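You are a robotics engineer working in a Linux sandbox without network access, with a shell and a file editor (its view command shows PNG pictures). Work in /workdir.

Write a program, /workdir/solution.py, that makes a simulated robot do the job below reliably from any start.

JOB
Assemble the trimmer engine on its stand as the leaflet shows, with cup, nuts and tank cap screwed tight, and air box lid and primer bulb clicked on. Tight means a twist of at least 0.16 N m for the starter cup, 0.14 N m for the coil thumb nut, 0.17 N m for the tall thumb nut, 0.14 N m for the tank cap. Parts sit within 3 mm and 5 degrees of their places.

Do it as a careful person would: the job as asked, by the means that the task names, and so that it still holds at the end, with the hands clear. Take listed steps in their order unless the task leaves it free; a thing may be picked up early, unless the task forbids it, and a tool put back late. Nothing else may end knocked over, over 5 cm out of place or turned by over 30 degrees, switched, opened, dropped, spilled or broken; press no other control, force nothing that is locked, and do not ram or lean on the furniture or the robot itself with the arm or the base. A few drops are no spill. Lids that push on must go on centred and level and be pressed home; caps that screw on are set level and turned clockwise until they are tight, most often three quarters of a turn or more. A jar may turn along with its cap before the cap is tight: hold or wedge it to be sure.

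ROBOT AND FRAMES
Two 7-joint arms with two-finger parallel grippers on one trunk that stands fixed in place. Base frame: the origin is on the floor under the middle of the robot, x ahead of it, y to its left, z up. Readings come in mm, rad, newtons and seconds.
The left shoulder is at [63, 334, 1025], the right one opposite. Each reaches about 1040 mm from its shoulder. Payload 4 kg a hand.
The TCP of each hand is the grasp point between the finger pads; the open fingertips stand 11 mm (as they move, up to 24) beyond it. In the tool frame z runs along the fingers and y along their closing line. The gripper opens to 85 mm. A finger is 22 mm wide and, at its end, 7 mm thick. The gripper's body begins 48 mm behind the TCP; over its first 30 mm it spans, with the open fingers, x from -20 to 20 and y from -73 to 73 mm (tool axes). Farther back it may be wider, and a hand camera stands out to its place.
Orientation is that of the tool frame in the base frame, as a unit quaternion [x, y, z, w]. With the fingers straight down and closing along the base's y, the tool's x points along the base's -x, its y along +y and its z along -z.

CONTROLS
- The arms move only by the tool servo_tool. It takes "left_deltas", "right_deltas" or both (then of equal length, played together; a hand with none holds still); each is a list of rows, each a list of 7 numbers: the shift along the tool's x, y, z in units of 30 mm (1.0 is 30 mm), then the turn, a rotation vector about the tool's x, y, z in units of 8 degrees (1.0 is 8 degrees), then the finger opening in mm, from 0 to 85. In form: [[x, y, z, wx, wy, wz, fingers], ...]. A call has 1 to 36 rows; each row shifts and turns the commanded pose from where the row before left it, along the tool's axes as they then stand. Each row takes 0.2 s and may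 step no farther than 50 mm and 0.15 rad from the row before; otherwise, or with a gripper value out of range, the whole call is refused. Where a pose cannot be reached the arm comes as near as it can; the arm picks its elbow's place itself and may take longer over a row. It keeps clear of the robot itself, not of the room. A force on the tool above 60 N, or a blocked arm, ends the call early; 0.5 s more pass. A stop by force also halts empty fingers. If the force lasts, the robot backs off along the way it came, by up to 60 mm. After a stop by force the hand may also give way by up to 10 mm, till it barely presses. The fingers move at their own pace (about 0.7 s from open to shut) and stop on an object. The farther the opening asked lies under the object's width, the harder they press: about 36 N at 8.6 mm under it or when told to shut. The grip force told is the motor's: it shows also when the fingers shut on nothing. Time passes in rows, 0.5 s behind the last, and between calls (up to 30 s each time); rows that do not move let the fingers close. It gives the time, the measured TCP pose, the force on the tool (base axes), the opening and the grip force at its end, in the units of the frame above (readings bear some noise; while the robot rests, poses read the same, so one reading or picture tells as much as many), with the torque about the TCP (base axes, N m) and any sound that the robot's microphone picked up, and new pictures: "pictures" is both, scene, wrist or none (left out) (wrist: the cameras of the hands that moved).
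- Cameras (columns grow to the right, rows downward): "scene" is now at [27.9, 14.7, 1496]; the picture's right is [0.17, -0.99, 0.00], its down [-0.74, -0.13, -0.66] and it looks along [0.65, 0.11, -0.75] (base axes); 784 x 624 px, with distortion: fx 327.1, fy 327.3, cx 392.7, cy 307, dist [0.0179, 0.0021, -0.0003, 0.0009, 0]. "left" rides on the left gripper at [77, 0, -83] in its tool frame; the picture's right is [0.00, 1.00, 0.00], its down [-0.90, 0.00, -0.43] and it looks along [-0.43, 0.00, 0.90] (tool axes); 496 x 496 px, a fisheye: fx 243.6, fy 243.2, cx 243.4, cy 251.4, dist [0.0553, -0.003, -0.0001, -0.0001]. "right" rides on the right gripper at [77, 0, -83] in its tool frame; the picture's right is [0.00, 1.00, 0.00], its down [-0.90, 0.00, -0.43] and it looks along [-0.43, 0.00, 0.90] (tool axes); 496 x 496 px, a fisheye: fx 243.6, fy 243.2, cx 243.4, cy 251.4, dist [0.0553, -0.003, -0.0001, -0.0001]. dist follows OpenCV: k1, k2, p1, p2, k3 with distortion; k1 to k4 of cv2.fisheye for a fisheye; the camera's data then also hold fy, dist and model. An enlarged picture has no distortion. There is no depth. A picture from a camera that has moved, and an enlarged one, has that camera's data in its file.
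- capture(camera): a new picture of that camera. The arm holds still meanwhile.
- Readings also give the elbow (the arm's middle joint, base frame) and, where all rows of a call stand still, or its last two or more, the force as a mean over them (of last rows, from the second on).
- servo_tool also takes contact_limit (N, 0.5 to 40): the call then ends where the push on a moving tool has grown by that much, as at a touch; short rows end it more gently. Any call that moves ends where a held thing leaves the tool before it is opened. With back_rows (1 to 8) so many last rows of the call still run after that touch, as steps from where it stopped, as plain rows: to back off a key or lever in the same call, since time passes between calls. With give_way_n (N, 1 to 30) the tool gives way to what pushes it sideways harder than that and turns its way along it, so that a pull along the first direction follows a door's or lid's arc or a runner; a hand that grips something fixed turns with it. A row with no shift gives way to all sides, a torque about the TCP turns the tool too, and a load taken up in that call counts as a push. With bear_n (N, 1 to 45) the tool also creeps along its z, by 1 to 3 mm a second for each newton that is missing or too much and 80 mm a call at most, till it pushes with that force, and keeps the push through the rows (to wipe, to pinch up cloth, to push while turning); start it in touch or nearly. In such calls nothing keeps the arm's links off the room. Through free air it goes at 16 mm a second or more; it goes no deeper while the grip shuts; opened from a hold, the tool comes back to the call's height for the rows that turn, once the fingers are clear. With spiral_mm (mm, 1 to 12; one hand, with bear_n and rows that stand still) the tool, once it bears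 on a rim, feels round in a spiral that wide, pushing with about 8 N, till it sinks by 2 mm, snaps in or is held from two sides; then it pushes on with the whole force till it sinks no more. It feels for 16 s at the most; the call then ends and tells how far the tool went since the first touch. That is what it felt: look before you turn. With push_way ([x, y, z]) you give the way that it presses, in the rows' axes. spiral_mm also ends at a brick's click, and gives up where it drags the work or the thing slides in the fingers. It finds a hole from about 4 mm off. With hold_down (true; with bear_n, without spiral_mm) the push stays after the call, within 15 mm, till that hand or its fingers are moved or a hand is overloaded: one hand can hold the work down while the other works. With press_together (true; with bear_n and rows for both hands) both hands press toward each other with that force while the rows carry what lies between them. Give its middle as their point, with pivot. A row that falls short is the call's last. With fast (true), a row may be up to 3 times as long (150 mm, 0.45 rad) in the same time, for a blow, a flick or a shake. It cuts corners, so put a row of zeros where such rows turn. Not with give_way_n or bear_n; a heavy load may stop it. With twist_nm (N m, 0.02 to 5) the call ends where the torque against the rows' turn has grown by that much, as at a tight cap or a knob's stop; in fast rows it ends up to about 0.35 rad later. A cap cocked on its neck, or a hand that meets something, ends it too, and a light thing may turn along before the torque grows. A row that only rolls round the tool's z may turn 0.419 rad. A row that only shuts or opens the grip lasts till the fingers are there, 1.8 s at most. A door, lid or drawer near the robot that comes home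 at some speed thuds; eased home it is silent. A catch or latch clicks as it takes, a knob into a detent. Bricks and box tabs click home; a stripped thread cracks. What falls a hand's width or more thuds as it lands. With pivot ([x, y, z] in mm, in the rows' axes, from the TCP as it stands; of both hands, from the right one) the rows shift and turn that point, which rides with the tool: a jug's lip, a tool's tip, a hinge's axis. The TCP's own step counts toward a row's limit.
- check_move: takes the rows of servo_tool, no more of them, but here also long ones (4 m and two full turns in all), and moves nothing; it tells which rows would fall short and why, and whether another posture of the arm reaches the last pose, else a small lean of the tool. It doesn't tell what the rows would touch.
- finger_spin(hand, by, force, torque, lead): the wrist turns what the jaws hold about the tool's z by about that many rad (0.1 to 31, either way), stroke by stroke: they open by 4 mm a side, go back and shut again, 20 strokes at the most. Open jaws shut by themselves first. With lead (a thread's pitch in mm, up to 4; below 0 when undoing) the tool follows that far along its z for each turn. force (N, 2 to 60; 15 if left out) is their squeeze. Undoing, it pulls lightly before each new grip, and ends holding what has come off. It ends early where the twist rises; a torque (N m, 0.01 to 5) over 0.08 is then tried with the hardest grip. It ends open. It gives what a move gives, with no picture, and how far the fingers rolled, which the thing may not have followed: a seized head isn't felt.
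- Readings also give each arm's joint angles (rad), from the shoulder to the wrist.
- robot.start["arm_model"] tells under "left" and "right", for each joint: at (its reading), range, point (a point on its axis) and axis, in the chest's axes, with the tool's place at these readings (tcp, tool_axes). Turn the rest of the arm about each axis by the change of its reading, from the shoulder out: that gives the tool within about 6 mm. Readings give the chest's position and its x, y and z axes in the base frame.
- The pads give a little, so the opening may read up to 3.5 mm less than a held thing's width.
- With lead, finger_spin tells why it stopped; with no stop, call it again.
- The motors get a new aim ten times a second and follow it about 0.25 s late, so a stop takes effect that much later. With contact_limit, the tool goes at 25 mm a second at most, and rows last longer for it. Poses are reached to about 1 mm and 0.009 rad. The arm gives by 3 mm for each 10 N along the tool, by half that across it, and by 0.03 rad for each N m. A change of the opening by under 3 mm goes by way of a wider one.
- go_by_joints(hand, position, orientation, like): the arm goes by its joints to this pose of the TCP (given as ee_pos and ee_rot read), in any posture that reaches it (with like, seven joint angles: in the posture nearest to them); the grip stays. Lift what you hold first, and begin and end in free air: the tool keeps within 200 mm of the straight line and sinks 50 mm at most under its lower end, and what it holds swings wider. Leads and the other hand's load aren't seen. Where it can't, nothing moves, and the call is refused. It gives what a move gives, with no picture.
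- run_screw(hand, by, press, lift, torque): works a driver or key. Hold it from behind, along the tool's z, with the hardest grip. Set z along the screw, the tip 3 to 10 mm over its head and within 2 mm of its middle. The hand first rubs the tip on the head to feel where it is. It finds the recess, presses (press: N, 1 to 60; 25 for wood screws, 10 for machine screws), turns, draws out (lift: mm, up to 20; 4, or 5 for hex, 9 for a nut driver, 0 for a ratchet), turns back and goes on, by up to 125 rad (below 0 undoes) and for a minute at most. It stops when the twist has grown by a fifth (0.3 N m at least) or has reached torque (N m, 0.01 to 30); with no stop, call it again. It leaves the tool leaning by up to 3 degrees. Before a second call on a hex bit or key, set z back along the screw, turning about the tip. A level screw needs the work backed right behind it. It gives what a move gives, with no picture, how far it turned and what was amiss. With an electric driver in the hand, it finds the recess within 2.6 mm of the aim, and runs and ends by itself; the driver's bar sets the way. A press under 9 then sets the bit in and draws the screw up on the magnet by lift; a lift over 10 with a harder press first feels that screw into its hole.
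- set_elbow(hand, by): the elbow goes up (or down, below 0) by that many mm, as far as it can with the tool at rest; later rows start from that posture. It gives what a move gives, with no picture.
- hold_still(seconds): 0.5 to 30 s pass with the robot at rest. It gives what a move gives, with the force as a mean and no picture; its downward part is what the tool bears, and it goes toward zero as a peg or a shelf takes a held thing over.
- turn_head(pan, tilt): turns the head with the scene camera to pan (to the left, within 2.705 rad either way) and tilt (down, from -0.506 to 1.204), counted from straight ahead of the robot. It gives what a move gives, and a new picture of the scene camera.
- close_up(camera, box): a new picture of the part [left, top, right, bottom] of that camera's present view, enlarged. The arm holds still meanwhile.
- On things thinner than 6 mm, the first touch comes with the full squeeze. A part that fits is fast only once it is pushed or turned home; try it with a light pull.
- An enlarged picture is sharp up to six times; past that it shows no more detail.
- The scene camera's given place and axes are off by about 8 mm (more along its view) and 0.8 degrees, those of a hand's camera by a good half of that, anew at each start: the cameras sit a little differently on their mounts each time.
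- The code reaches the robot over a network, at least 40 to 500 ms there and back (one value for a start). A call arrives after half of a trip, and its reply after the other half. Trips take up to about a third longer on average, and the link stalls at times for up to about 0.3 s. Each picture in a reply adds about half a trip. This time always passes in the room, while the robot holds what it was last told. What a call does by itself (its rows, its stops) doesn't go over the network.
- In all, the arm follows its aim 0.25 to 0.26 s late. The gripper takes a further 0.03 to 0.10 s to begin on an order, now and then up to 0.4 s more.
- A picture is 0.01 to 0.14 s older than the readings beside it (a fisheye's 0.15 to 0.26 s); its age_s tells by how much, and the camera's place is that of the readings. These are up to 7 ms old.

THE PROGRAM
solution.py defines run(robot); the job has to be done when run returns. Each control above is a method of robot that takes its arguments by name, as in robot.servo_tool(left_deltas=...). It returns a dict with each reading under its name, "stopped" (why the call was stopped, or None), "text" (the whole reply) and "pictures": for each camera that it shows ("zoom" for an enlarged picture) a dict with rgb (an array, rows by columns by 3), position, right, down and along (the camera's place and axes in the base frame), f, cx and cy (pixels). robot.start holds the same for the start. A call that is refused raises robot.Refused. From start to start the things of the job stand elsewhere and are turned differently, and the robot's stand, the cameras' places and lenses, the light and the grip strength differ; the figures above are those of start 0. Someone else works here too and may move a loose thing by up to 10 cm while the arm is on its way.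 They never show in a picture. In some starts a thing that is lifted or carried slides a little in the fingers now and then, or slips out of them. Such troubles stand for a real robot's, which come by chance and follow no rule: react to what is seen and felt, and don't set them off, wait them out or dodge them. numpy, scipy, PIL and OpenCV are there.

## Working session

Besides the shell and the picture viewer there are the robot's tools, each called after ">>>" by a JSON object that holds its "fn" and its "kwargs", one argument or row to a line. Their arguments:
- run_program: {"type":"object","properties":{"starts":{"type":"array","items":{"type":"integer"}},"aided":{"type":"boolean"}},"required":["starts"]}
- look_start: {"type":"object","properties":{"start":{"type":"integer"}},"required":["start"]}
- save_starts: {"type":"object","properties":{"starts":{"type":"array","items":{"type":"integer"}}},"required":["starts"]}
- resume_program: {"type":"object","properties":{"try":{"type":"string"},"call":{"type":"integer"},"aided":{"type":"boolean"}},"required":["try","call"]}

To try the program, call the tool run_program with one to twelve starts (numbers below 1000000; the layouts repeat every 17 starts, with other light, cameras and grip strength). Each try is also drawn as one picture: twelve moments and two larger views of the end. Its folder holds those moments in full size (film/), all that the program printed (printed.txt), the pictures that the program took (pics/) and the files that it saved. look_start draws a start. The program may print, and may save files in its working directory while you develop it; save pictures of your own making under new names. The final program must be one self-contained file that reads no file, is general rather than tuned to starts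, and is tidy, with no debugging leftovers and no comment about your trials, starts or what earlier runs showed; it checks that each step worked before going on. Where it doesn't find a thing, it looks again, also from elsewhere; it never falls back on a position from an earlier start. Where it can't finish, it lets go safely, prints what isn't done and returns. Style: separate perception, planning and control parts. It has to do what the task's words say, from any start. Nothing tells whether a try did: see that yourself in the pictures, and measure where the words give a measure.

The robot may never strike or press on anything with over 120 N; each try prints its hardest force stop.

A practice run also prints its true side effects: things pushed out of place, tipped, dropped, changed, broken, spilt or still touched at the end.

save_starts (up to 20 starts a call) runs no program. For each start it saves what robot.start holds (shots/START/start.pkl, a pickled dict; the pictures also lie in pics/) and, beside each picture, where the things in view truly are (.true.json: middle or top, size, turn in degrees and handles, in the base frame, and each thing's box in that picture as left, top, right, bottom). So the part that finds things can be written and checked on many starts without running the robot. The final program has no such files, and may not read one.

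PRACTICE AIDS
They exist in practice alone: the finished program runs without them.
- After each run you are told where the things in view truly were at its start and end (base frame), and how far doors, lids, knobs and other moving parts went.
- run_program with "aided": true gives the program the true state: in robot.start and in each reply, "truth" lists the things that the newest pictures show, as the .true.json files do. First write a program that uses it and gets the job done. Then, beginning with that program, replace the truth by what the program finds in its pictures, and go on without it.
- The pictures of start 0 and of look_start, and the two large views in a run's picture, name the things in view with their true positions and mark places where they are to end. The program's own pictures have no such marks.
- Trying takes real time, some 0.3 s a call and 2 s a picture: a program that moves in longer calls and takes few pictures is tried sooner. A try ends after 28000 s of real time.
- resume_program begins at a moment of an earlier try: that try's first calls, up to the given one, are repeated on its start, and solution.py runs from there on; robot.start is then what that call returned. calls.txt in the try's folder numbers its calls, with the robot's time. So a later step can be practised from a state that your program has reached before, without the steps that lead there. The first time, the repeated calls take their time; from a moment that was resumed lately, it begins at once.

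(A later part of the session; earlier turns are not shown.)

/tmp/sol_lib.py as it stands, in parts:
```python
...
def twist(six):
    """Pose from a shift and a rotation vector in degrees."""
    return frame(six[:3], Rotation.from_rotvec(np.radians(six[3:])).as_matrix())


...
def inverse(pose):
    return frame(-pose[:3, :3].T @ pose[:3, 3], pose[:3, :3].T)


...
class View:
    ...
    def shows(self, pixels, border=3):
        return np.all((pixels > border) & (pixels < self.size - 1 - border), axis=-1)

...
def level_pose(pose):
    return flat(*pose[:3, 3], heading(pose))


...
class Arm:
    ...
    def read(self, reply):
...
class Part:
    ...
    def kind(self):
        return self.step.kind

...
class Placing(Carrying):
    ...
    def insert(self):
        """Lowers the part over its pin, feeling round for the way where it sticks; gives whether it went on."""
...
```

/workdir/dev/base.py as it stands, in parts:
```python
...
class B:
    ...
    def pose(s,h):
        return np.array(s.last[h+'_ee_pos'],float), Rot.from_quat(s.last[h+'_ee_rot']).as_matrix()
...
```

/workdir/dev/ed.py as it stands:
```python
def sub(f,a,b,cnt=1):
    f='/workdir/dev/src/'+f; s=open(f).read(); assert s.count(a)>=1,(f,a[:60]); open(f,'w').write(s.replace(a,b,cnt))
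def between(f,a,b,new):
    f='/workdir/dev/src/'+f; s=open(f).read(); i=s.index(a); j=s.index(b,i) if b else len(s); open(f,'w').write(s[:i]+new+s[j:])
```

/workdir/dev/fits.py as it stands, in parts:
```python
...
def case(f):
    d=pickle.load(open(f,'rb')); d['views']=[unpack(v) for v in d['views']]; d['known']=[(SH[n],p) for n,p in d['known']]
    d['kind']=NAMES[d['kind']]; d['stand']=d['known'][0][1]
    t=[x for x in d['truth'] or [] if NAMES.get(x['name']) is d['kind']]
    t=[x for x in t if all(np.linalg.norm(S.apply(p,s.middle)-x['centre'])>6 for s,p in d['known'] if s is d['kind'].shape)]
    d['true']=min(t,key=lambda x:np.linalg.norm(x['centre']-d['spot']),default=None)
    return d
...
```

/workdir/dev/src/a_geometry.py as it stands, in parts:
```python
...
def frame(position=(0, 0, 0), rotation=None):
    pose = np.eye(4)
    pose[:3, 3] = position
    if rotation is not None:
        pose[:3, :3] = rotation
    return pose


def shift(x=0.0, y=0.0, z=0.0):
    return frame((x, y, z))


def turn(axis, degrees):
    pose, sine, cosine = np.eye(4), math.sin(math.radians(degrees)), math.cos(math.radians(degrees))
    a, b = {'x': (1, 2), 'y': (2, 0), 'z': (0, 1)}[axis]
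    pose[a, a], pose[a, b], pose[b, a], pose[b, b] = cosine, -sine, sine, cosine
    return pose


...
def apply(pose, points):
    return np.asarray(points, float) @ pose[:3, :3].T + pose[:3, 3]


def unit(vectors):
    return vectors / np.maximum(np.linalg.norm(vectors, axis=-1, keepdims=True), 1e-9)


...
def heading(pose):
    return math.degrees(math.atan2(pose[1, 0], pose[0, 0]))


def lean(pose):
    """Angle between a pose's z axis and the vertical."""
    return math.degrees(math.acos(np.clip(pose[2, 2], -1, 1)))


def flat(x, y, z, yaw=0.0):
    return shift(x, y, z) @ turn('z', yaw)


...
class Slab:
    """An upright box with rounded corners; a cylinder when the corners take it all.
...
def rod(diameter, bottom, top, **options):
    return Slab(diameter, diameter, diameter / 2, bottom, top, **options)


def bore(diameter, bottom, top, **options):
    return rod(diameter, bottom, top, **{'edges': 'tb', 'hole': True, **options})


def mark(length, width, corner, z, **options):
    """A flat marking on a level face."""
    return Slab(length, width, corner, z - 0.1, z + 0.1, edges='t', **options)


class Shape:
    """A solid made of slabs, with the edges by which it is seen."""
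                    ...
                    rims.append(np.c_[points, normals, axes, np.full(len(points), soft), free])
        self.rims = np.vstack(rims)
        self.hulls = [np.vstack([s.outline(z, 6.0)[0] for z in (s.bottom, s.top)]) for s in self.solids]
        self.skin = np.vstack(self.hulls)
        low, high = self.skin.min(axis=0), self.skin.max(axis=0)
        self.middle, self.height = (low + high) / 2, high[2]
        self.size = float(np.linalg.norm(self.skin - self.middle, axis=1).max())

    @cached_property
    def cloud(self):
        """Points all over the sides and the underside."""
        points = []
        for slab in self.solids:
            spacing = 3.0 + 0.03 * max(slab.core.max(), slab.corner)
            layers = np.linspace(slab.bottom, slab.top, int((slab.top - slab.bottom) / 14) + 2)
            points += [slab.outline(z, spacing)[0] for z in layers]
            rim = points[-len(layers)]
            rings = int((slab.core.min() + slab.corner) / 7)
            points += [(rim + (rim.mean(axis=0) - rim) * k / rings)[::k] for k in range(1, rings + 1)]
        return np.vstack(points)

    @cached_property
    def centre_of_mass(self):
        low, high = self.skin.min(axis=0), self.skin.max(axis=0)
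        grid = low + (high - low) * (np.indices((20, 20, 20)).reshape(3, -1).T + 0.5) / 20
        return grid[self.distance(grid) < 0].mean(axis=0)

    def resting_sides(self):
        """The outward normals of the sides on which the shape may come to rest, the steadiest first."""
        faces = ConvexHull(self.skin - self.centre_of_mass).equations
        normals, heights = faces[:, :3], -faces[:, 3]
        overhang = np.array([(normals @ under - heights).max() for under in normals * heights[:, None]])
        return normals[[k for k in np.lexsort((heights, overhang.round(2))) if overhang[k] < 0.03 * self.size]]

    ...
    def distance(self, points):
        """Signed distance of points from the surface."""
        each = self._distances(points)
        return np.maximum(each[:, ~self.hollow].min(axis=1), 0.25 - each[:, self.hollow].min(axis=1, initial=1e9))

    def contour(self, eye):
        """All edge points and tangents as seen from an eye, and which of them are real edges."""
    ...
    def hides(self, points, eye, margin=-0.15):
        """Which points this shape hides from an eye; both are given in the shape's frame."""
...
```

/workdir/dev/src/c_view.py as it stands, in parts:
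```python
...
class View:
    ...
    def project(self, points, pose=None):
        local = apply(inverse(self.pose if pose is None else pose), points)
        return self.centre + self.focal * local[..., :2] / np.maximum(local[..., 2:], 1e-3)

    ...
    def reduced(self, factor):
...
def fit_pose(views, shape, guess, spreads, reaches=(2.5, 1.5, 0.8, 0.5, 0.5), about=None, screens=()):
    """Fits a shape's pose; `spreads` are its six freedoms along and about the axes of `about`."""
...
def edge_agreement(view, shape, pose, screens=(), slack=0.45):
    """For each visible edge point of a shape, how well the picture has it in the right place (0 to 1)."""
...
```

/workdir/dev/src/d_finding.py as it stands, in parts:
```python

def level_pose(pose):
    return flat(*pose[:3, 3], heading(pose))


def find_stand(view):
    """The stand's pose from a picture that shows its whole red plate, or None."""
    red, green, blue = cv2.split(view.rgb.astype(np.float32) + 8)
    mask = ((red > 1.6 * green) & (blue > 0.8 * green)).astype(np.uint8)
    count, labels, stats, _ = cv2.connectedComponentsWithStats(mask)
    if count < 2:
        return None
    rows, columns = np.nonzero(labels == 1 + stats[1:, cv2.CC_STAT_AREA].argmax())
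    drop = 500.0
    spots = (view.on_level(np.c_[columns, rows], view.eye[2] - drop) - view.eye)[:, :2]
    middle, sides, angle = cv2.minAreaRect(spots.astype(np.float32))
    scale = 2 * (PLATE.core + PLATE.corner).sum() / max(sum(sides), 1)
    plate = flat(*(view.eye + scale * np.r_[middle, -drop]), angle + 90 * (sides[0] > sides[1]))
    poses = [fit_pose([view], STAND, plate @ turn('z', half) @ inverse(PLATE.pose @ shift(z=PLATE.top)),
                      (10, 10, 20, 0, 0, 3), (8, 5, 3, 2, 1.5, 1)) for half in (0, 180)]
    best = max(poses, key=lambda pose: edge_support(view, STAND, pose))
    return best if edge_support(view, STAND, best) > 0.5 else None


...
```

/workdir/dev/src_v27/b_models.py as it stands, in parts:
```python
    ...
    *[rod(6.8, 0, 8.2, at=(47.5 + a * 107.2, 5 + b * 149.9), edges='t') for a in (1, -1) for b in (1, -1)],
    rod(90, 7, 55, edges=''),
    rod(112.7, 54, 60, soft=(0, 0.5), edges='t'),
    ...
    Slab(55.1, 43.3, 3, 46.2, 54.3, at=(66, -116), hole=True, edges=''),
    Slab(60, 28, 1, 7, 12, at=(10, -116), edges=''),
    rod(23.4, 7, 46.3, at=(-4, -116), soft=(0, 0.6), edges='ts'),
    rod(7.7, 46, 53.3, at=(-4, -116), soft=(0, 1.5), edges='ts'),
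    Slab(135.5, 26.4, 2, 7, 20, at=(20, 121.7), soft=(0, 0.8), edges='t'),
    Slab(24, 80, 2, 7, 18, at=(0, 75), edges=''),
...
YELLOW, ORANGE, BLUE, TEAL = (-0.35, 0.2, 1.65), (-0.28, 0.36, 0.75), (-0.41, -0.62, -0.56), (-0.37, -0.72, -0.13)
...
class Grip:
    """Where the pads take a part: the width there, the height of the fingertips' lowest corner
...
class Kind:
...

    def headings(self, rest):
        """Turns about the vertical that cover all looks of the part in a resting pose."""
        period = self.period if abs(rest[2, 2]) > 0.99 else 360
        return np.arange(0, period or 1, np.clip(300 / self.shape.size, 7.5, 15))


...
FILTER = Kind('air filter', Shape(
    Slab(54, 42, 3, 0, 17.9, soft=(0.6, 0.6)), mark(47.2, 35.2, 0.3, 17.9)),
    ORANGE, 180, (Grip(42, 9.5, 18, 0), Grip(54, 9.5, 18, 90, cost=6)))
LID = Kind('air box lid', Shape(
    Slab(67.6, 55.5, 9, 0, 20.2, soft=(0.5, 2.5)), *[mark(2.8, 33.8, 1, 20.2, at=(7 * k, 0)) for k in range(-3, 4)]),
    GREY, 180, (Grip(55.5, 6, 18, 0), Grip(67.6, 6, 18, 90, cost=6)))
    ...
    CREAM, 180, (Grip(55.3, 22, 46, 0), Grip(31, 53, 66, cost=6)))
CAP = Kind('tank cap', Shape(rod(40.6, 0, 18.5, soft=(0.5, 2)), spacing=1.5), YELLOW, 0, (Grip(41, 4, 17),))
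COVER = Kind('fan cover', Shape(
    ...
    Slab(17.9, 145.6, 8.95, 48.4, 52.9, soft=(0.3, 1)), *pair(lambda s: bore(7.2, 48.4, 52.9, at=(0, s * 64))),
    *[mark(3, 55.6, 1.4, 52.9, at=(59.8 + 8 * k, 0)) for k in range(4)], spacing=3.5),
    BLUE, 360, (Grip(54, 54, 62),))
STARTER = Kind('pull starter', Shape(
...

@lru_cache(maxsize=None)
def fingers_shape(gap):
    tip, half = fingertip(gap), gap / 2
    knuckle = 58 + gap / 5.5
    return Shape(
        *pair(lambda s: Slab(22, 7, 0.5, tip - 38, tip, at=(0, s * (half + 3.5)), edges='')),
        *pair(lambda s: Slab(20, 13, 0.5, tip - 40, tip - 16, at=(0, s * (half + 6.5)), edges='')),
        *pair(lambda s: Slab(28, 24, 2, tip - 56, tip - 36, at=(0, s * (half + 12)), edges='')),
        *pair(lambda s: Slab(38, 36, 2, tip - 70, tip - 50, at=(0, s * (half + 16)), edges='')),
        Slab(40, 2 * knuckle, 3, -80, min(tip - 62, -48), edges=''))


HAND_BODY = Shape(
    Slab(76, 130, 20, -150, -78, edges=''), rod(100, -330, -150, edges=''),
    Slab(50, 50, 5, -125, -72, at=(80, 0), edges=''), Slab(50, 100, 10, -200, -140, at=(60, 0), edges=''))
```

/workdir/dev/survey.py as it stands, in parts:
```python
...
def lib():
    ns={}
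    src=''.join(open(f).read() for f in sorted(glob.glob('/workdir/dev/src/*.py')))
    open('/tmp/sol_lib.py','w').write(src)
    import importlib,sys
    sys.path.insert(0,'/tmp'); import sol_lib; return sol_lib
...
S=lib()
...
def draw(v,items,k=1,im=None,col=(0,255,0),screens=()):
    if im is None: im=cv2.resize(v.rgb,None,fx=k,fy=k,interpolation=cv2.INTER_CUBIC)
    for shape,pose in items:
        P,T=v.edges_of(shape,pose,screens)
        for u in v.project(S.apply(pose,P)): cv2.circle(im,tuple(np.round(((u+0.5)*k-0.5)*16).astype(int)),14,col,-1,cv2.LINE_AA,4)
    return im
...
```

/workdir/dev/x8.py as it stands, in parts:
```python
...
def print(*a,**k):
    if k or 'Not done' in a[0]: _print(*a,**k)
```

View /workdir/dev/m.png

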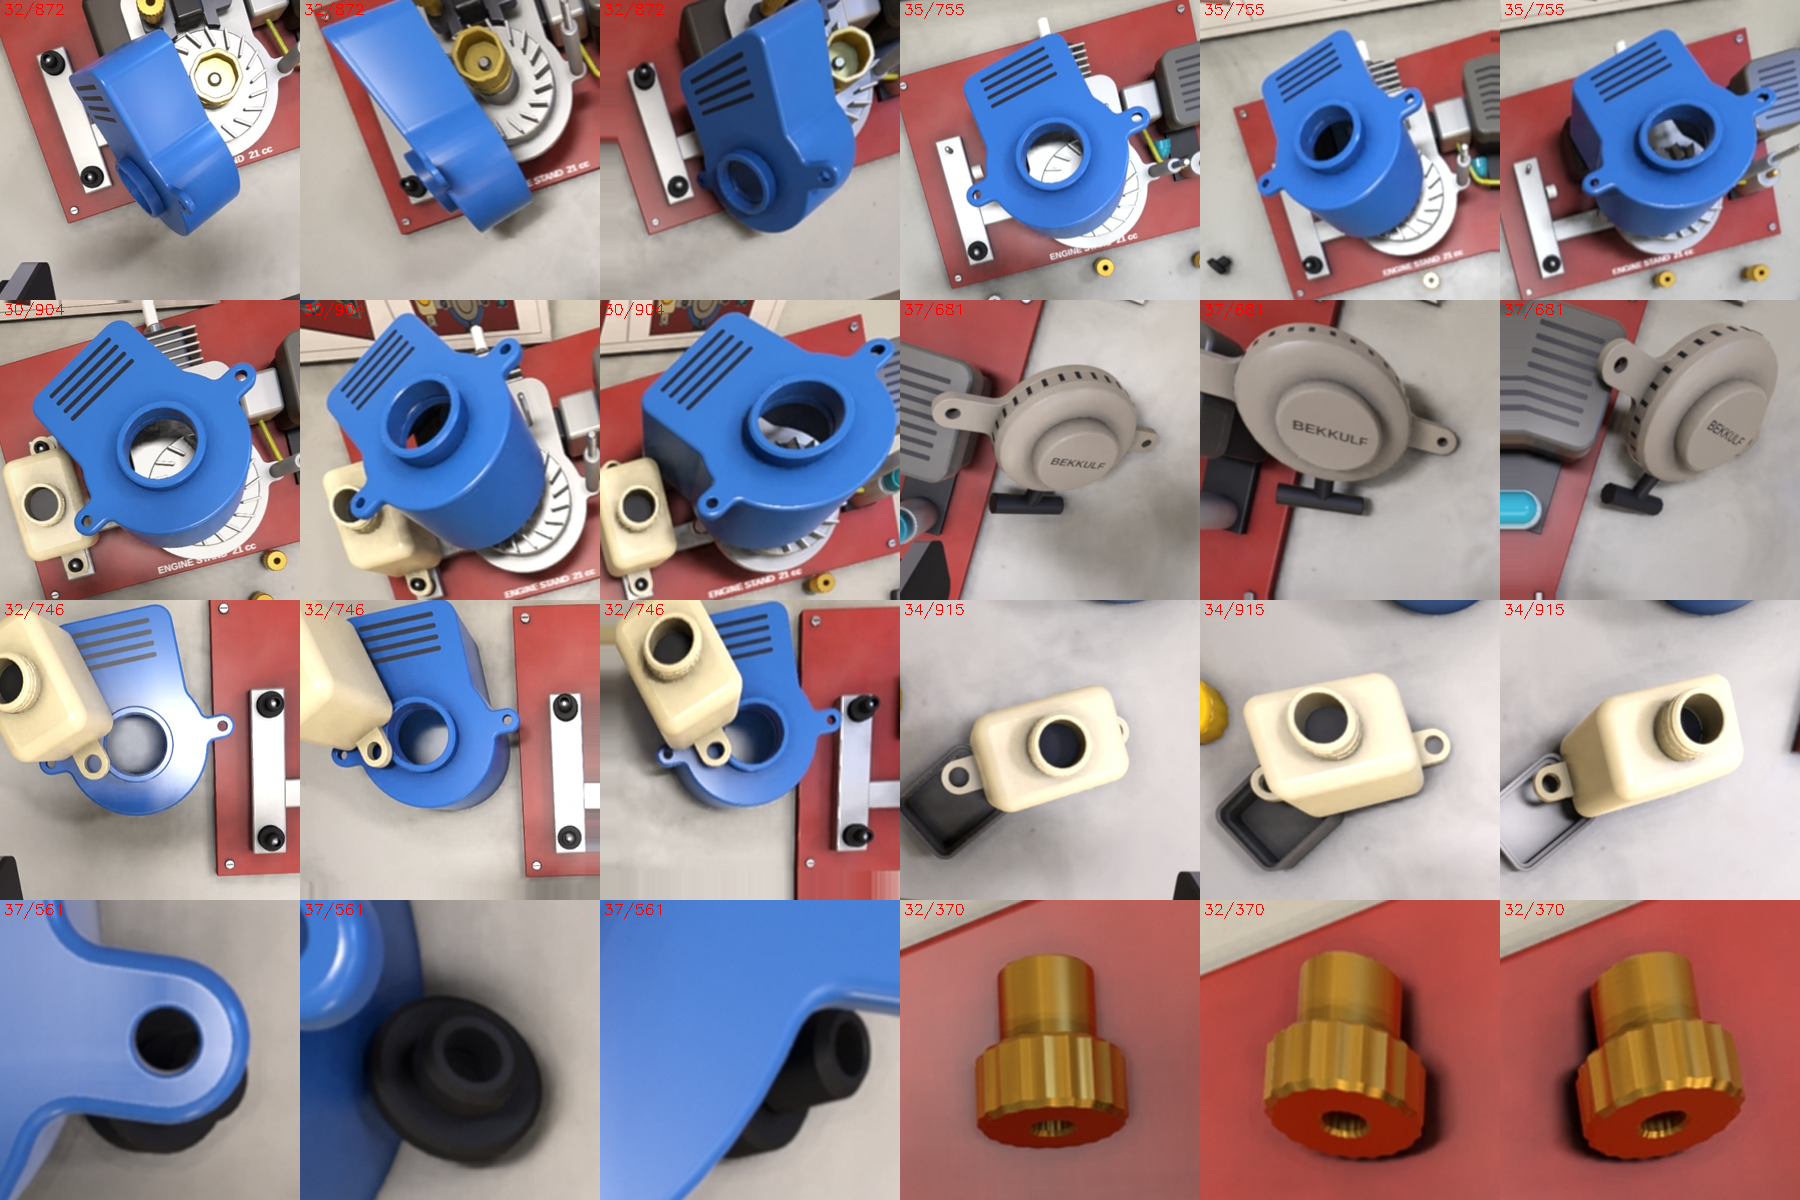

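```bash
cd /workdir/dev; cp -r src src_v30; cat > /tmp/e1.py <<'E'
import sys; sys.path.insert(0,'/workdir/dev')
from ed import *
B='b_models.py'
sub(B,"rod(90, 7, 55, edges='')","rod(76, 7, 55, edges='')")
sub(B,"""    Slab(60, 28, 1, 7, 12, at=(10, -116), edges=''),
""","""    Slab(60, 28, 1, 7, 12, at=(10, -116), edges=''),
    Slab(40, 5, 2, 24, 33, at=(30, -77), pose=turn('z', 15), edges=''),
    Slab(30, 5, 2, 24, 33, at=(6, -95), pose=turn('z', 70), edges=''),
""")
sub(B,"""    Slab(54, 42, 3, 0, 17.9, soft=(0.6, 0.6)), mark(47.2, 35.2, 0.3, 17.9)),
    ORANGE, 180, (Grip(42, 9.5, 18, 0), Grip(54, 9.5, 18, 90, cost=6)))""","""    Slab(54, 42, 3, 0, 17.9, soft=(0.6, 0.6)), mark(47.2, 35.2, 0.3, 17.9)),
    ORANGE, 180, (Grip(42, 9.5, 18, 0), Grip(54, 9.5, 18, 90, cost=6)), reversible=True)""")
sub(B,"""*[mark(2.8, 33.8, 1, 20.2, at=(7 * k, 0)) for k in range(-3, 4)]),""","""*[mark(2.8, 33.8, 1, 20.2, at=(7 * k, 0)) for k in range(-3, 4)],
    Slab(62.4, 50.4, 6.4, 0, 5, hole=True, edges='b'), Slab(56.5, 44.5, 3.5, 4.9, 17.5, hole=True, edges='tb')),""")
sub(B,"Shape(rod(40.6, 0, 18.5, soft=(0.5, 2)), spacing=1.5), YELLOW","Shape(rod(40.6, 0, 18.5, soft=(0.5, 2)), bore(33.5, 0, 15, edges='b'), spacing=1.5),\n           YELLOW")
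sub(B,"""    *[mark(3, 55.6, 1.4, 52.9, at=(59.8 + 8 * k, 0)) for k in range(4)], spacing=3.5),""","""    *[mark(3, 55.6, 1.4, 52.9, at=(59.8 + 8 * k, 0)) for k in range(4)],
    bore(100, 0, 48, edges='b'), Slab(88, 82, 9, 0, 48, at=(46.85, 0), hole=True, edges='b'), spacing=3.5),""")

A='a_geometry.py'
between(A,"    @cached_property\n    def centre_of_mass","    def resting_sides",'''    @cached_property
    def body(self):
        """Points spread evenly through the solid."""
        low, high = self.skin.min(axis=0), self.skin.max(axis=0)
        grid = low + (high - low) * (np.indices((24, 24, 24)).reshape(3, -1).T + 0.5) / 24
        return grid[self.distance(grid) < 0]

    @property
    def centre_of_mass(self):
        return self.body.mean(axis=0)

''')

C='c_view.py'
sub(C,'''def level_pose(pose):
    return flat(*pose[:3, 3], heading(pose))


''','''@lru_cache(maxsize=None)
def sketch(shape, way):
    """Some of the edge points, counted from its middle, and their tangents that a shape shows from a direction."""
    eye = shape.middle + 260 * unit(np.array(way, float))
    points, tangents, seen = shape.contour(eye)
    seen[seen] = ~shape.hides(points[seen], eye)
    step = 1 + seen.sum() // 150
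    return points[seen][::step] - shape.middle, tangents[seen][::step]


def match_anywhere(views, shape, attitudes, spot, keep):
    """Tries a shape in each attitude at all points round a spot; gives the poses whose edges match all views best."""
    radius, scale = 10 + 0.7 * shape.size, 18 / shape.size
    span = int(radius * scale) + 1
    grid = (np.indices((2 * span + 1,) * 3).reshape(3, -1).T - span) / scale
    grid = spot + grid[np.linalg.norm(grid, axis=1) < radius]
    side, border, totals = 4 * span + 1, 2 * span + 30, []
    for view in views:
        small = view.reduced(scale / view.scale(spot))
        maps = np.pad(small.edge_maps, ((0, 0), (border, border), (border, border)), constant_values=0.1)
        maps = np.array([cv2.GaussianBlur(cv2.dilate(layer, np.ones((3, 3))), (0, 0), 0.8) for layer in maps])
        windows = np.lib.stride_tricks.sliding_window_view(maps, (side, side), axis=(1, 2))
        offsets = np.clip(np.round(small.project(grid) - small.project(spot)) + 2 * span, 0, side - 1).astype(int)
        totals.append((small, windows, offsets[:, 1] * side + offsets[:, 0]))
    results = []
    for attitude in attitudes:
        merit, rotation = 0, attitude[:3, :3]
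        for small, windows, cells in totals:
            points, tangents = sketch(shape, tuple(np.round(6 * unit(small.eye - spot) @ rotation).astype(int)))
            points = spot + points @ rotation.T
            normals = small.normals(points, tangents @ rotation.T)
            bins = np.round(np.arctan2(normals[:, 1], normals[:, 0]) * 8 / math.pi).astype(int) % 8
            u, v = np.clip(np.round(small.project(points)).astype(int) + 30, 0, np.array(windows.shape[2:0:-1]) - 1).T
            merit = merit + windows[bins, v, u].mean(axis=0).ravel()[cells]
        results.append((merit.max(), frame(grid[merit.argmax()], rotation) @ shift(*-shape.middle)))
    return [pose for _, pose in sorted(results, key=first, reverse=True)[:keep]]


''')
sub(B,'''    def headings(self, rest):''','''    @cached_property
    def attitudes(self):
        """Turns that cover all the ways in which the part may lie or lean."""
        return [turn('z', yaw) @ turn('y', tilt) @ turn('z', roll)
                for tilt in range(0, 91 if self.reversible else 181, 15) for yaw in range(0, 360, 15)
                for roll in np.linspace(0, self.period, max(1, round(self.period * math.sin(math.radians(tilt)) / 18)), False)]

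    def headings(self, rest):''')
E
python3 /tmp/e1.py; grep -n level_pose src/*; cat > t.py <<'E'
from fits import *
import sys,time
for a in sys.argv[1:]:
    s,n=a.split('/'); d=case(glob.glob(f'../runs/0*_start{s}/fit{int(n):04d}.pkl')[-1]); k=d['kind']; sh=k.shape; t0=time.time()
    ps=S.match_anywhere(d['views'],sh,k.attitudes,d['spot'],10); t1=time.time(); out=[]
    for p0 in ps:
        p=S.fit_pose(d['views'],sh,p0,(4,4,4,8,8,8),(0.15*sh.size+2,0.1*sh.size+1.5,0.06*sh.size+1.2,2.5,1.5,0.8,0.6),S.frame(S.apply(p0,sh.middle)),d['known'])
        ag=np.concatenate([S.edge_agreement(v,sh,p,d['known'],0.6) for v in d['views']])
        out.append('%d>%d:%.2f'%(S.lean(p0),S.lean(p),ag.mean()))
    t=d['true'] or {}
    print(a,k.name,t.get('tilt'),np.round(np.linalg.norm(t.get('centre',0)-d['spot'])),len(k.attitudes),'%.0f+%.0fs'%(t1-t0,time.time()-t1),*out,flush=True)
E
python3 t.py 32/872 35/694 35/755 30/836 30/904 37/681 32/740 32/746 34/915 37/498 37/561 32/316 35/71 34/477 36/439 31/741 30/633 37/633
```

```text
src/d_finding.py:3:def level_pose(pose):Traceback (most recent call last):
  File "/tmp/e1.py", line 34, in <module>
    sub(C,'''def level_pose(pose):
    ~~~^^^^^^^^^^^^^^^^^^^^^^^^^^^
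        return flat(*pose[:3, 3], heading(pose))
        ^^^^^^^^^^^^^^^^^^^^^^^^^^^^^^^^^^^^^^^^
    ...<39 lines>...
    
    
    ''')
    ^^^^
  File "/workdir/dev/ed.py", line 2, in sub
    f='/workdir/dev/src/'+f; s=open(f).read(); assert s.count(a)>=1,(f,a[:60]); open(f,'w').write(s.replace(a,b,cnt))
                                                      ^^^^^^^^^^^^^
AssertionError: ('/workdir/dev/src/c_view.py', 'def level_pose(pose):\n    return flat(*pose[:3, 3], heading(')
Traceback (most recent call last):
  File "/workdir/dev/t.py", line 5, in <module>
    ps=S.match_anywhere(d['views'],sh,k.attitudes,d['spot'],10); t1=time.time(); out=[]
       ^^^^^^^^^^^^^^^^
AttributeError: module 'sol_lib' has no attribute 'match_anywhere'
```

```bash
cd /workdir/dev; python3 - <<'E'
s=open('/tmp/e1.py').read(); i=s.index("C='c_view.py'")
exec("import sys; sys.path.insert(0,'/workdir/dev')\nfrom ed import *\nB='b_models.py'\n"+s[i:].replace("C='c_view.py'","C='d_finding.py'"))
E
python3 t.py 32/872 35/694 35/755 30/836 30/904 37/681 32/740 32/746 34/915 37/498 37/561 32/316 35/71 34/477 36/439 31/741 30/633 37/633
```

```text
32/872 fan cover 73 26.0 3648 14+8s 105>107:0.60 105>106:0.36 105>108:0.37 105>107:0.41 59>64:0.28 59>64:0.27 59>61:0.27 90>99:0.32 59>63:0.27 75>71:0.21
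35/694 fan cover 18 40.0 3648 12+6s 165>162:0.50 180>173:0.25 165>162:0.51 14>15:0.55 150>162:0.51 165>162:0.51 165>173:0.35 0>7:0.34 165>162:0.51 29>26:0.24
35/755 fan cover 18 58.0 3648 8+8s 14>15:0.60 165>158:0.36 75>73:0.30 150>158:0.33 150>160:0.39 14>6:0.34 75>75:0.38 0>2:0.34 29>25:0.45 29>25:0.30
30/836 fan cover 26 51.0 3648 11+7s 29>25:0.93 29>24:0.56 90>89:0.31 90>88:0.31 75>76:0.28 150>154:0.49 165>163:0.21 75>68:0.28 14>20:0.42 180>170:0.27
30/904 fan cover 18 55.0 3648 9+9s 29>27:0.38 14>14:0.36 180>175:0.26 75>75:0.30 75>74:0.32 165>162:0.50 14>17:0.32 75>86:0.31 45>36:0.33 59>67:0.32
37/681 pull starter 48 42.0 3648 18+6s 90>86:0.25 135>140:0.49 135>139:0.46 105>103:0.19 135>134:0.27 150>140:0.50 90>78:0.32 105>103:0.25 119>125:0.21 90>78:0.33
32/740 fuel tank 15 93.0 1920 11+5s 75>83:0.20 59>70:0.21 75>85:0.13 75>75:0.18 135>140:0.27 119>126:0.35 119>125:0.34 119>132:0.37 135>141:0.25 14>26:0.22
32/746 fuel tank 15 84.0 1920 7+6s 59>61:0.30 90>91:0.25 119>108:0.29 75>71:0.24 45>40:0.25 59>55:0.28 45>51:0.23 59>63:0.29 119>121:0.25 105>107:0.37
34/915 fuel tank 13 22.0 1920 7+5s 14>12:0.84 29>12:0.84 14>12:0.84 29>12:0.84 14>12:0.84 135>135:0.26 75>75:0.39 150>158:0.24 119>116:0.30 119>116:0.26
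37/498 tank mount 34 102.0 312 3+4s 14>21:0.42 29>23:0.40 14>26:0.51 14>15:0.38 29>27:0.37 14>13:0.67 14>6:0.38 14>17:0.47 29>18:0.49 14>7:0.27
37/561 tank mount 34 8.0 312 3+4s 14>24:0.66 14>25:0.66 14>21:0.52 29>33:0.83 14>19:0.62 14>25:0.67 14>33:0.82 29>33:0.82 14>33:0.81 29>33:0.82
32/316 coil thumb nut 17 54.0 312 3+5s 180>167:0.67 180>167:0.67 180>167:0.67 180>167:0.67 180>167:0.42 180>167:0.42 180>167:0.42 180>167:0.42 180>168:0.48 180>168:0.48
35/71 flywheel 18 26.0 312 2+4s 29>18:0.84 14>18:0.84 14>18:0.83 14>18:0.83 29>18:0.83 14>18:0.82 14>17:0.85 29>17:0.84 29>17:0.84 180>173:0.51
34/477 air box lid 156 16.0 1920 11+7s 165>159:0.71 180>171:0.47 180>171:0.47 150>157:0.59 165>156:0.87 180>170:0.61 180>170:0.61 165>158:0.61 165>156:0.87 150>156:0.60
36/439 tank mount 87 8.0 312 2+4s 119>120:0.63 90>87:0.81 75>86:0.80 90>86:0.80 75>86:0.80 14>16:0.52 105>91:0.86 119>117:0.59 14>20:0.47 150>144:0.56
31/741 tank cap None 1083.0 312 2+2s 0>6:0.67 0>6:0.67 0>6:0.67 0>6:0.67 14>6:0.70 14>7:0.70 0>6:0.67 0>6:0.67 0>6:0.67 0>6:0.67
30/633 tank cap None 1040.0 312 1+2s 0>1:0.98 0>1:0.98 0>1:0.98 0>1:0.98 14>1:0.98 0>1:0.97 0>1:0.97 0>1:0.97 0>1:0.97 14>1:0.96
37/633 fan cover 14 22.0 3648 8+5s 165>166:0.40 180>167:0.40 165>167:0.41 150>167:0.38 180>167:0.40 165>167:0.22 165>167:0.37 75>69:0.18 165>176:0.23 150>167:0.36
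```

```bash
cd /workdir/dev; cat > t.py <<'E'
from fits import *
import sys,time
ims=[]
for a in sys.argv[1:]:
    s,n=a.split('/'); d=case(glob.glob(f'../runs/0*_start{s}/fit{int(n):04d}.pkl')[-1]); k=d['kind']; sh=k.shape; t0=time.time()
    t=d['true']
    ps=S.match_anywhere(d['views'],sh,[a for a in k.attitudes if abs(S.lean(a)-t['tilt'])<10],np.array(t['centre']),4); out=[]
    for p0 in ps:
        p=S.fit_pose(d['views'],sh,p0,(4,4,4,8,8,8),(0.15*sh.size+2,0.1*sh.size+1.5,0.06*sh.size+1.2,2.5,1.5,0.8,0.6),S.frame(S.apply(p0,sh.middle)),d['known'])
        ag=np.concatenate([S.edge_agreement(v,sh,p,d['known'],0.6) for v in d['views']])
        out.append((ag.mean(),p,p0))
    print(a,t,[round(o[0],2) for o in out]); _,p,p0=max(out,key=lambda o:o[0]); print(S.apply(p,sh.middle),d['spot'])
    for v in d['views'][:2]: ims.append(draw(v,[(sh,p)],im=draw(v,[(sh,p0)],col=(255,0,0))))
grid(ims,'m.png',4)
E
python3 t.py 35/755 37/633 32/872 37/681
```

```text
35/755 {'name': 'fan cover', 'centre': [737.0, 129.0, 847.0], 'size': [145.0, 147.0, 63.0], 'yaw': -80.0, 'tilt': 18, 'foot_top_z': [788.0, 905.0]} [np.float32(0.9), np.float32(0.54), np.float32(0.36), np.float32(0.3)]
[736.32 129.75 845.52] [691.37 160.15 865.62]
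37/633 {'name': 'fan cover', 'centre': [727.0, 275.0, 783.0], 'size': [145.0, 147.0, 63.0], 'yaw': -86.0, 'tilt': 14, 'foot_top_z': [733.0, 832.0]} [np.float32(0.78), np.float32(0.78), np.float32(0.22), np.float32(0.27)]
[726.97 274.84 781.42] [735.93 283.55 764.26]
32/872 {'name': 'fan cover', 'centre': [665.0, 157.0, 816.0], 'size': [145.0, 147.0, 63.0], 'yaw': -128.0, 'tilt': 73, 'foot_top_z': [715.0, 917.0]} [np.float32(0.28), np.float32(0.23), np.float32(0.3), np.float32(0.5)]
[664.75 160.23 801.8 ] [651.18 136.32 823.89]
37/681 {'name': 'pull starter', 'centre': [757.0, -98.0, 786.0], 'size': [147.0, 111.0, 32.0], 'yaw': -83.0, 'tilt': 48, 'foot_top_z': [708.0, 865.0]} [np.float32(0.79), np.float32(0.79), np.float32(0.79), np.float32(0.79)]
[757.88 -97.87 786.99] [ 779.52 -106.03  751.68]
```

View /workdir/dev/m.png

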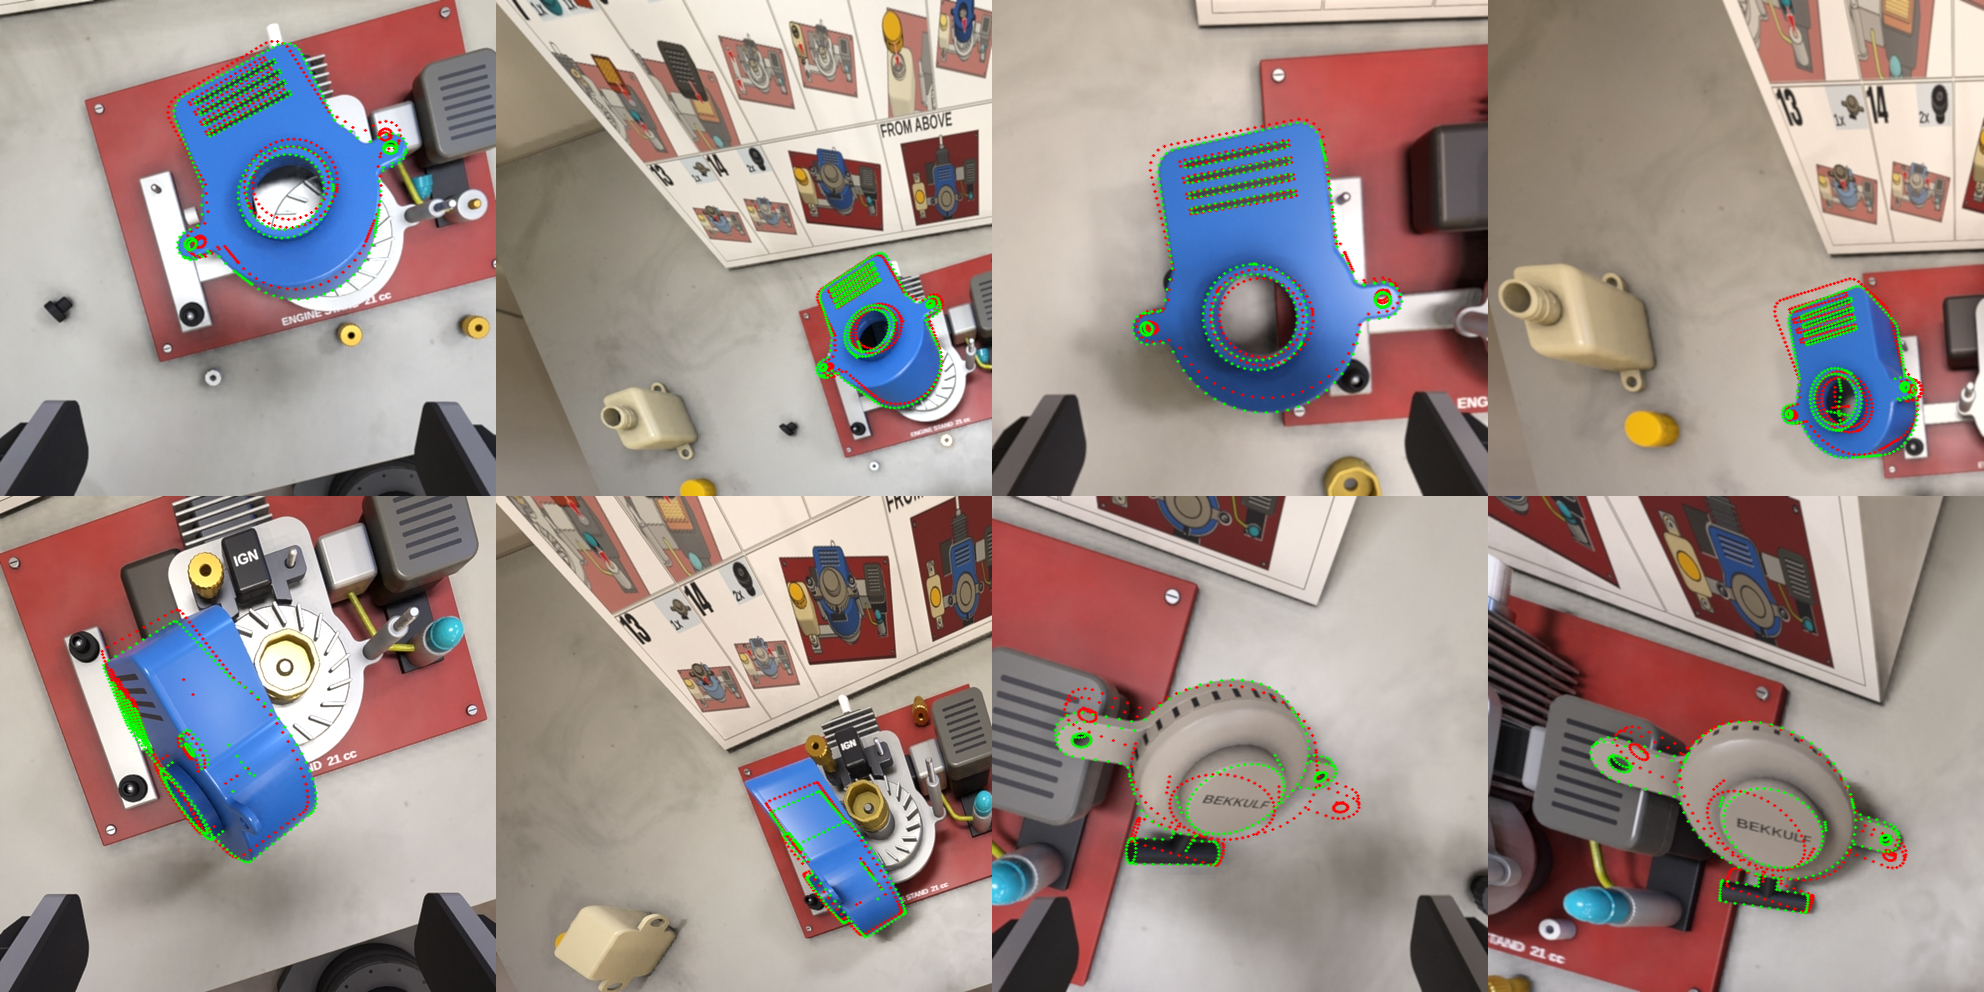

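```bash
cd /workdir/dev; python3 - <<'E'
from ed import *
between('d_finding.py','def match_anywhere','def find_stand','''class Matcher:
    """Matches a shape's edges in several views at once, so reduced that its radius spans `detail` pixels.
    A pose is slid by up to `span` pixels any way."""

    def __init__(self, views, shape, spot, detail, span):
        self.shape, self.layers, scale = shape, [], detail / shape.size
        grid = np.indices((2 * span + 1,) * 3).reshape(3, -1).T - span
        self.slides = grid[np.linalg.norm(grid, axis=1) <= span] / scale
        for view in views:
            small = view.reduced(scale / view.scale(spot))
            offsets = np.round(small.project(spot + self.slides) - small.project(spot)).astype(int)
            reach = np.abs(offsets).max()
            maps = [cv2.GaussianBlur(cv2.dilate(layer, np.ones((3, 3))), (0, 0), 0.8) for layer in small.edge_maps]
            maps = np.pad(maps, ((0, 0), *[(2 * reach + 1,) * 2] * 2), constant_values=0.2)
            windows = np.lib.stride_tricks.sliding_window_view(maps, (2 * reach + 1,) * 2, axis=(1, 2))
            self.layers.append((small, windows, reach, offsets + reach))

    def match(self, pose):
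        """The merit of the best slide of a pose, and the pose after it."""
        merit = 0
        for view, windows, reach, cells in self.layers:
            way = unit(apply(inverse(pose), view.eye) - self.shape.middle)
            points, tangents, share = sketch(self.shape, tuple(np.round(6 * way).astype(int)))
            points = apply(pose, points)
            normals = view.normals(points, tangents @ pose[:3, :3].T)
            bins = np.round(np.arctan2(normals[:, 1], normals[:, 0]) * 8 / math.pi).astype(int) % 8
            u, v = np.clip(np.round(view.project(points)).astype(int) + reach + 1, 0, view.size + 2 * reach + 1).T
            merit += (windows[bins, v, u].mean(axis=0)[cells[:, 1], cells[:, 0]] - BASE) * share ** POWER
        return merit.max(), frame(self.slides[merit.argmax()]) @ pose


BASE, POWER = 0.25, 0.5


def match_any_attitude(views, kind, spot):
    """The poses round a spot, however the part leans there, whose edges match the views best."""
    shape = kind.shape
    poses = [frame(spot) @ attitude @ shift(*-shape.middle) for attitude in kind.attitudes]
    axes = np.array([axis for axis in product((-1, 0, 1), repeat=3) if sum(map(abs, axis)) != 2])
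    for detail, span, wobble, keep in ((16, 18, 0, 80), (22, 4, 7, 40), (32, 4, 4, 16), (44, 4, 2, 6)):
        matcher = Matcher(views, shape, spot, min(detail, 2.2 * shape.size), span)
        turns = [frame(shape.middle) @ twist(np.r_[0, 0, 0, wobble * axis]) @ shift(*-shape.middle)
                 for axis in unit(axes)] if wobble else [np.eye(4)]
        matches = [max((matcher.match(pose @ turned) for turned in turns), key=first) for pose in poses]
        poses = [pose for _, pose in sorted(matches, key=first, reverse=True)[:keep]]
    return poses


''')
sub('d_finding.py','return points[seen][::step] - shape.middle, tangents[seen][::step]','return points[seen][::step], tangents[seen][::step], seen.sum() / len(seen)')
sub('d_finding.py','Some of the edge points, counted from its middle, and their tangents that a shape shows from a direction.','Some of the edge points and tangents that a shape shows from a direction, and the share of its edges that shows.')
E
cat > t.py <<'E'
from fits import *
import sys,time
S.BASE,S.POWER=map(float,sys.argv[1:3])
for a in sys.argv[3:]:
    s,n=a.split('/'); d=case(glob.glob(f'../runs/0*_start{s}/fit{int(n):04d}.pkl')[-1]); k=d['kind']; sh=k.shape; t0=time.time()
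    ps=S.match_any_attitude(d['views'],k,d['spot']); t1=time.time(); out=[]
    for p0 in ps:
        p=S.fit_pose(d['views'],sh,p0,(4,4,4,8,8,8),(5,3.5,2.5,1.5,0.8,0.6),S.frame(S.apply(p0,sh.middle)),d['known'])
        ag=np.concatenate([S.edge_agreement(v,sh,p,d['known'],0.6) for v in d['views']])
        out.append('%d:%.2f'%(S.lean(p),ag.mean()))
    t=d['true'] or {}
    print(a,k.name[-7:],t.get('tilt'),'%.0f+%.0fs'%(t1-t0,time.time()-t1),*out,flush=True)
E
C="32/872 35/694 35/755 30/836 30/904 37/681 32/746 34/915 37/561 35/71 34/477 36/439 31/741 37/633"
OMP_NUM_THREADS=1 python3 t.py 0 0 $C > /tmp/a & OMP_NUM_THREADS=1 python3 t.py 0.25 0.5 $C > /tmp/b; wait; cat /tmp/a; echo; cat /tmp/b
```

```text
32/872 n cover 73 16+3s 74:0.36 41:0.31 70:0.41 66:0.35 68:0.36 56:0.27
35/694 n cover 18 10+3s 17:0.89 17:0.89 17:0.89 20:0.60 17:0.89 17:0.89
35/755 n cover 18 10+3s 17:0.90 17:0.90 17:0.90 17:0.90 17:0.90 16:0.64
30/836 n cover 26 10+3s 25:0.93 25:0.93 25:0.93 25:0.93 25:0.93 25:0.93
30/904 n cover 18 11+3s 17:0.91 17:0.91 20:0.50 17:0.91 12:0.45 16:0.55
37/681 starter 48 14+2s 48:0.79 48:0.79 140:0.50 140:0.50 48:0.79 140:0.50
32/746 el tank 15 9+2s 14:0.92 14:0.92 14:0.92 14:0.92 14:0.92 28:0.36
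34/915 el tank 13 6+1s 12:0.84 12:0.84 12:0.84 12:0.84 12:0.84 12:0.84
37/561 k mount 34 3+1s 33:0.81 33:0.82 33:0.81 33:0.81 33:0.81 33:0.80
35/71 lywheel 18 3+1s 18:0.83 18:0.83 18:0.83 18:0.83 18:0.82 18:0.84
34/477 box lid 156 9+2s 156:0.88 156:0.86 156:0.87 156:0.87 156:0.86 156:0.87
36/439 k mount 87 2+1s 86:0.81 86:0.81 87:0.81 86:0.80 86:0.80 120:0.62
31/741 ank cap None 3+1s 177:0.86 178:0.85 177:0.86 177:0.86 177:0.85 177:0.85
37/633 n cover 14 10+2s 13:0.78 13:0.78 167:0.41 167:0.42 167:0.41 30:0.30Traceback (most recent call last):
  File "/workdir/dev/t.py", line 1, in <module>
    from fits import *
  File "/workdir/dev/fits.py", line 1, in <module>
    from survey import *
  File "/workdir/dev/survey.py", line 31, in <module>
    KINDS=[S.FLYWHEEL,S.CUP,S.SPACER,S.COIL,S.COIL_NUT,S.BULB,S.FILTER,S.LID,S.MOUNT,S.TANK,S.CAP,S.COVER,S.STARTER,S.TALL_NUT]
           ^^^^^^^^^^
AttributeError: module 'sol_lib' has no attribute 'FLYWHEEL'
```

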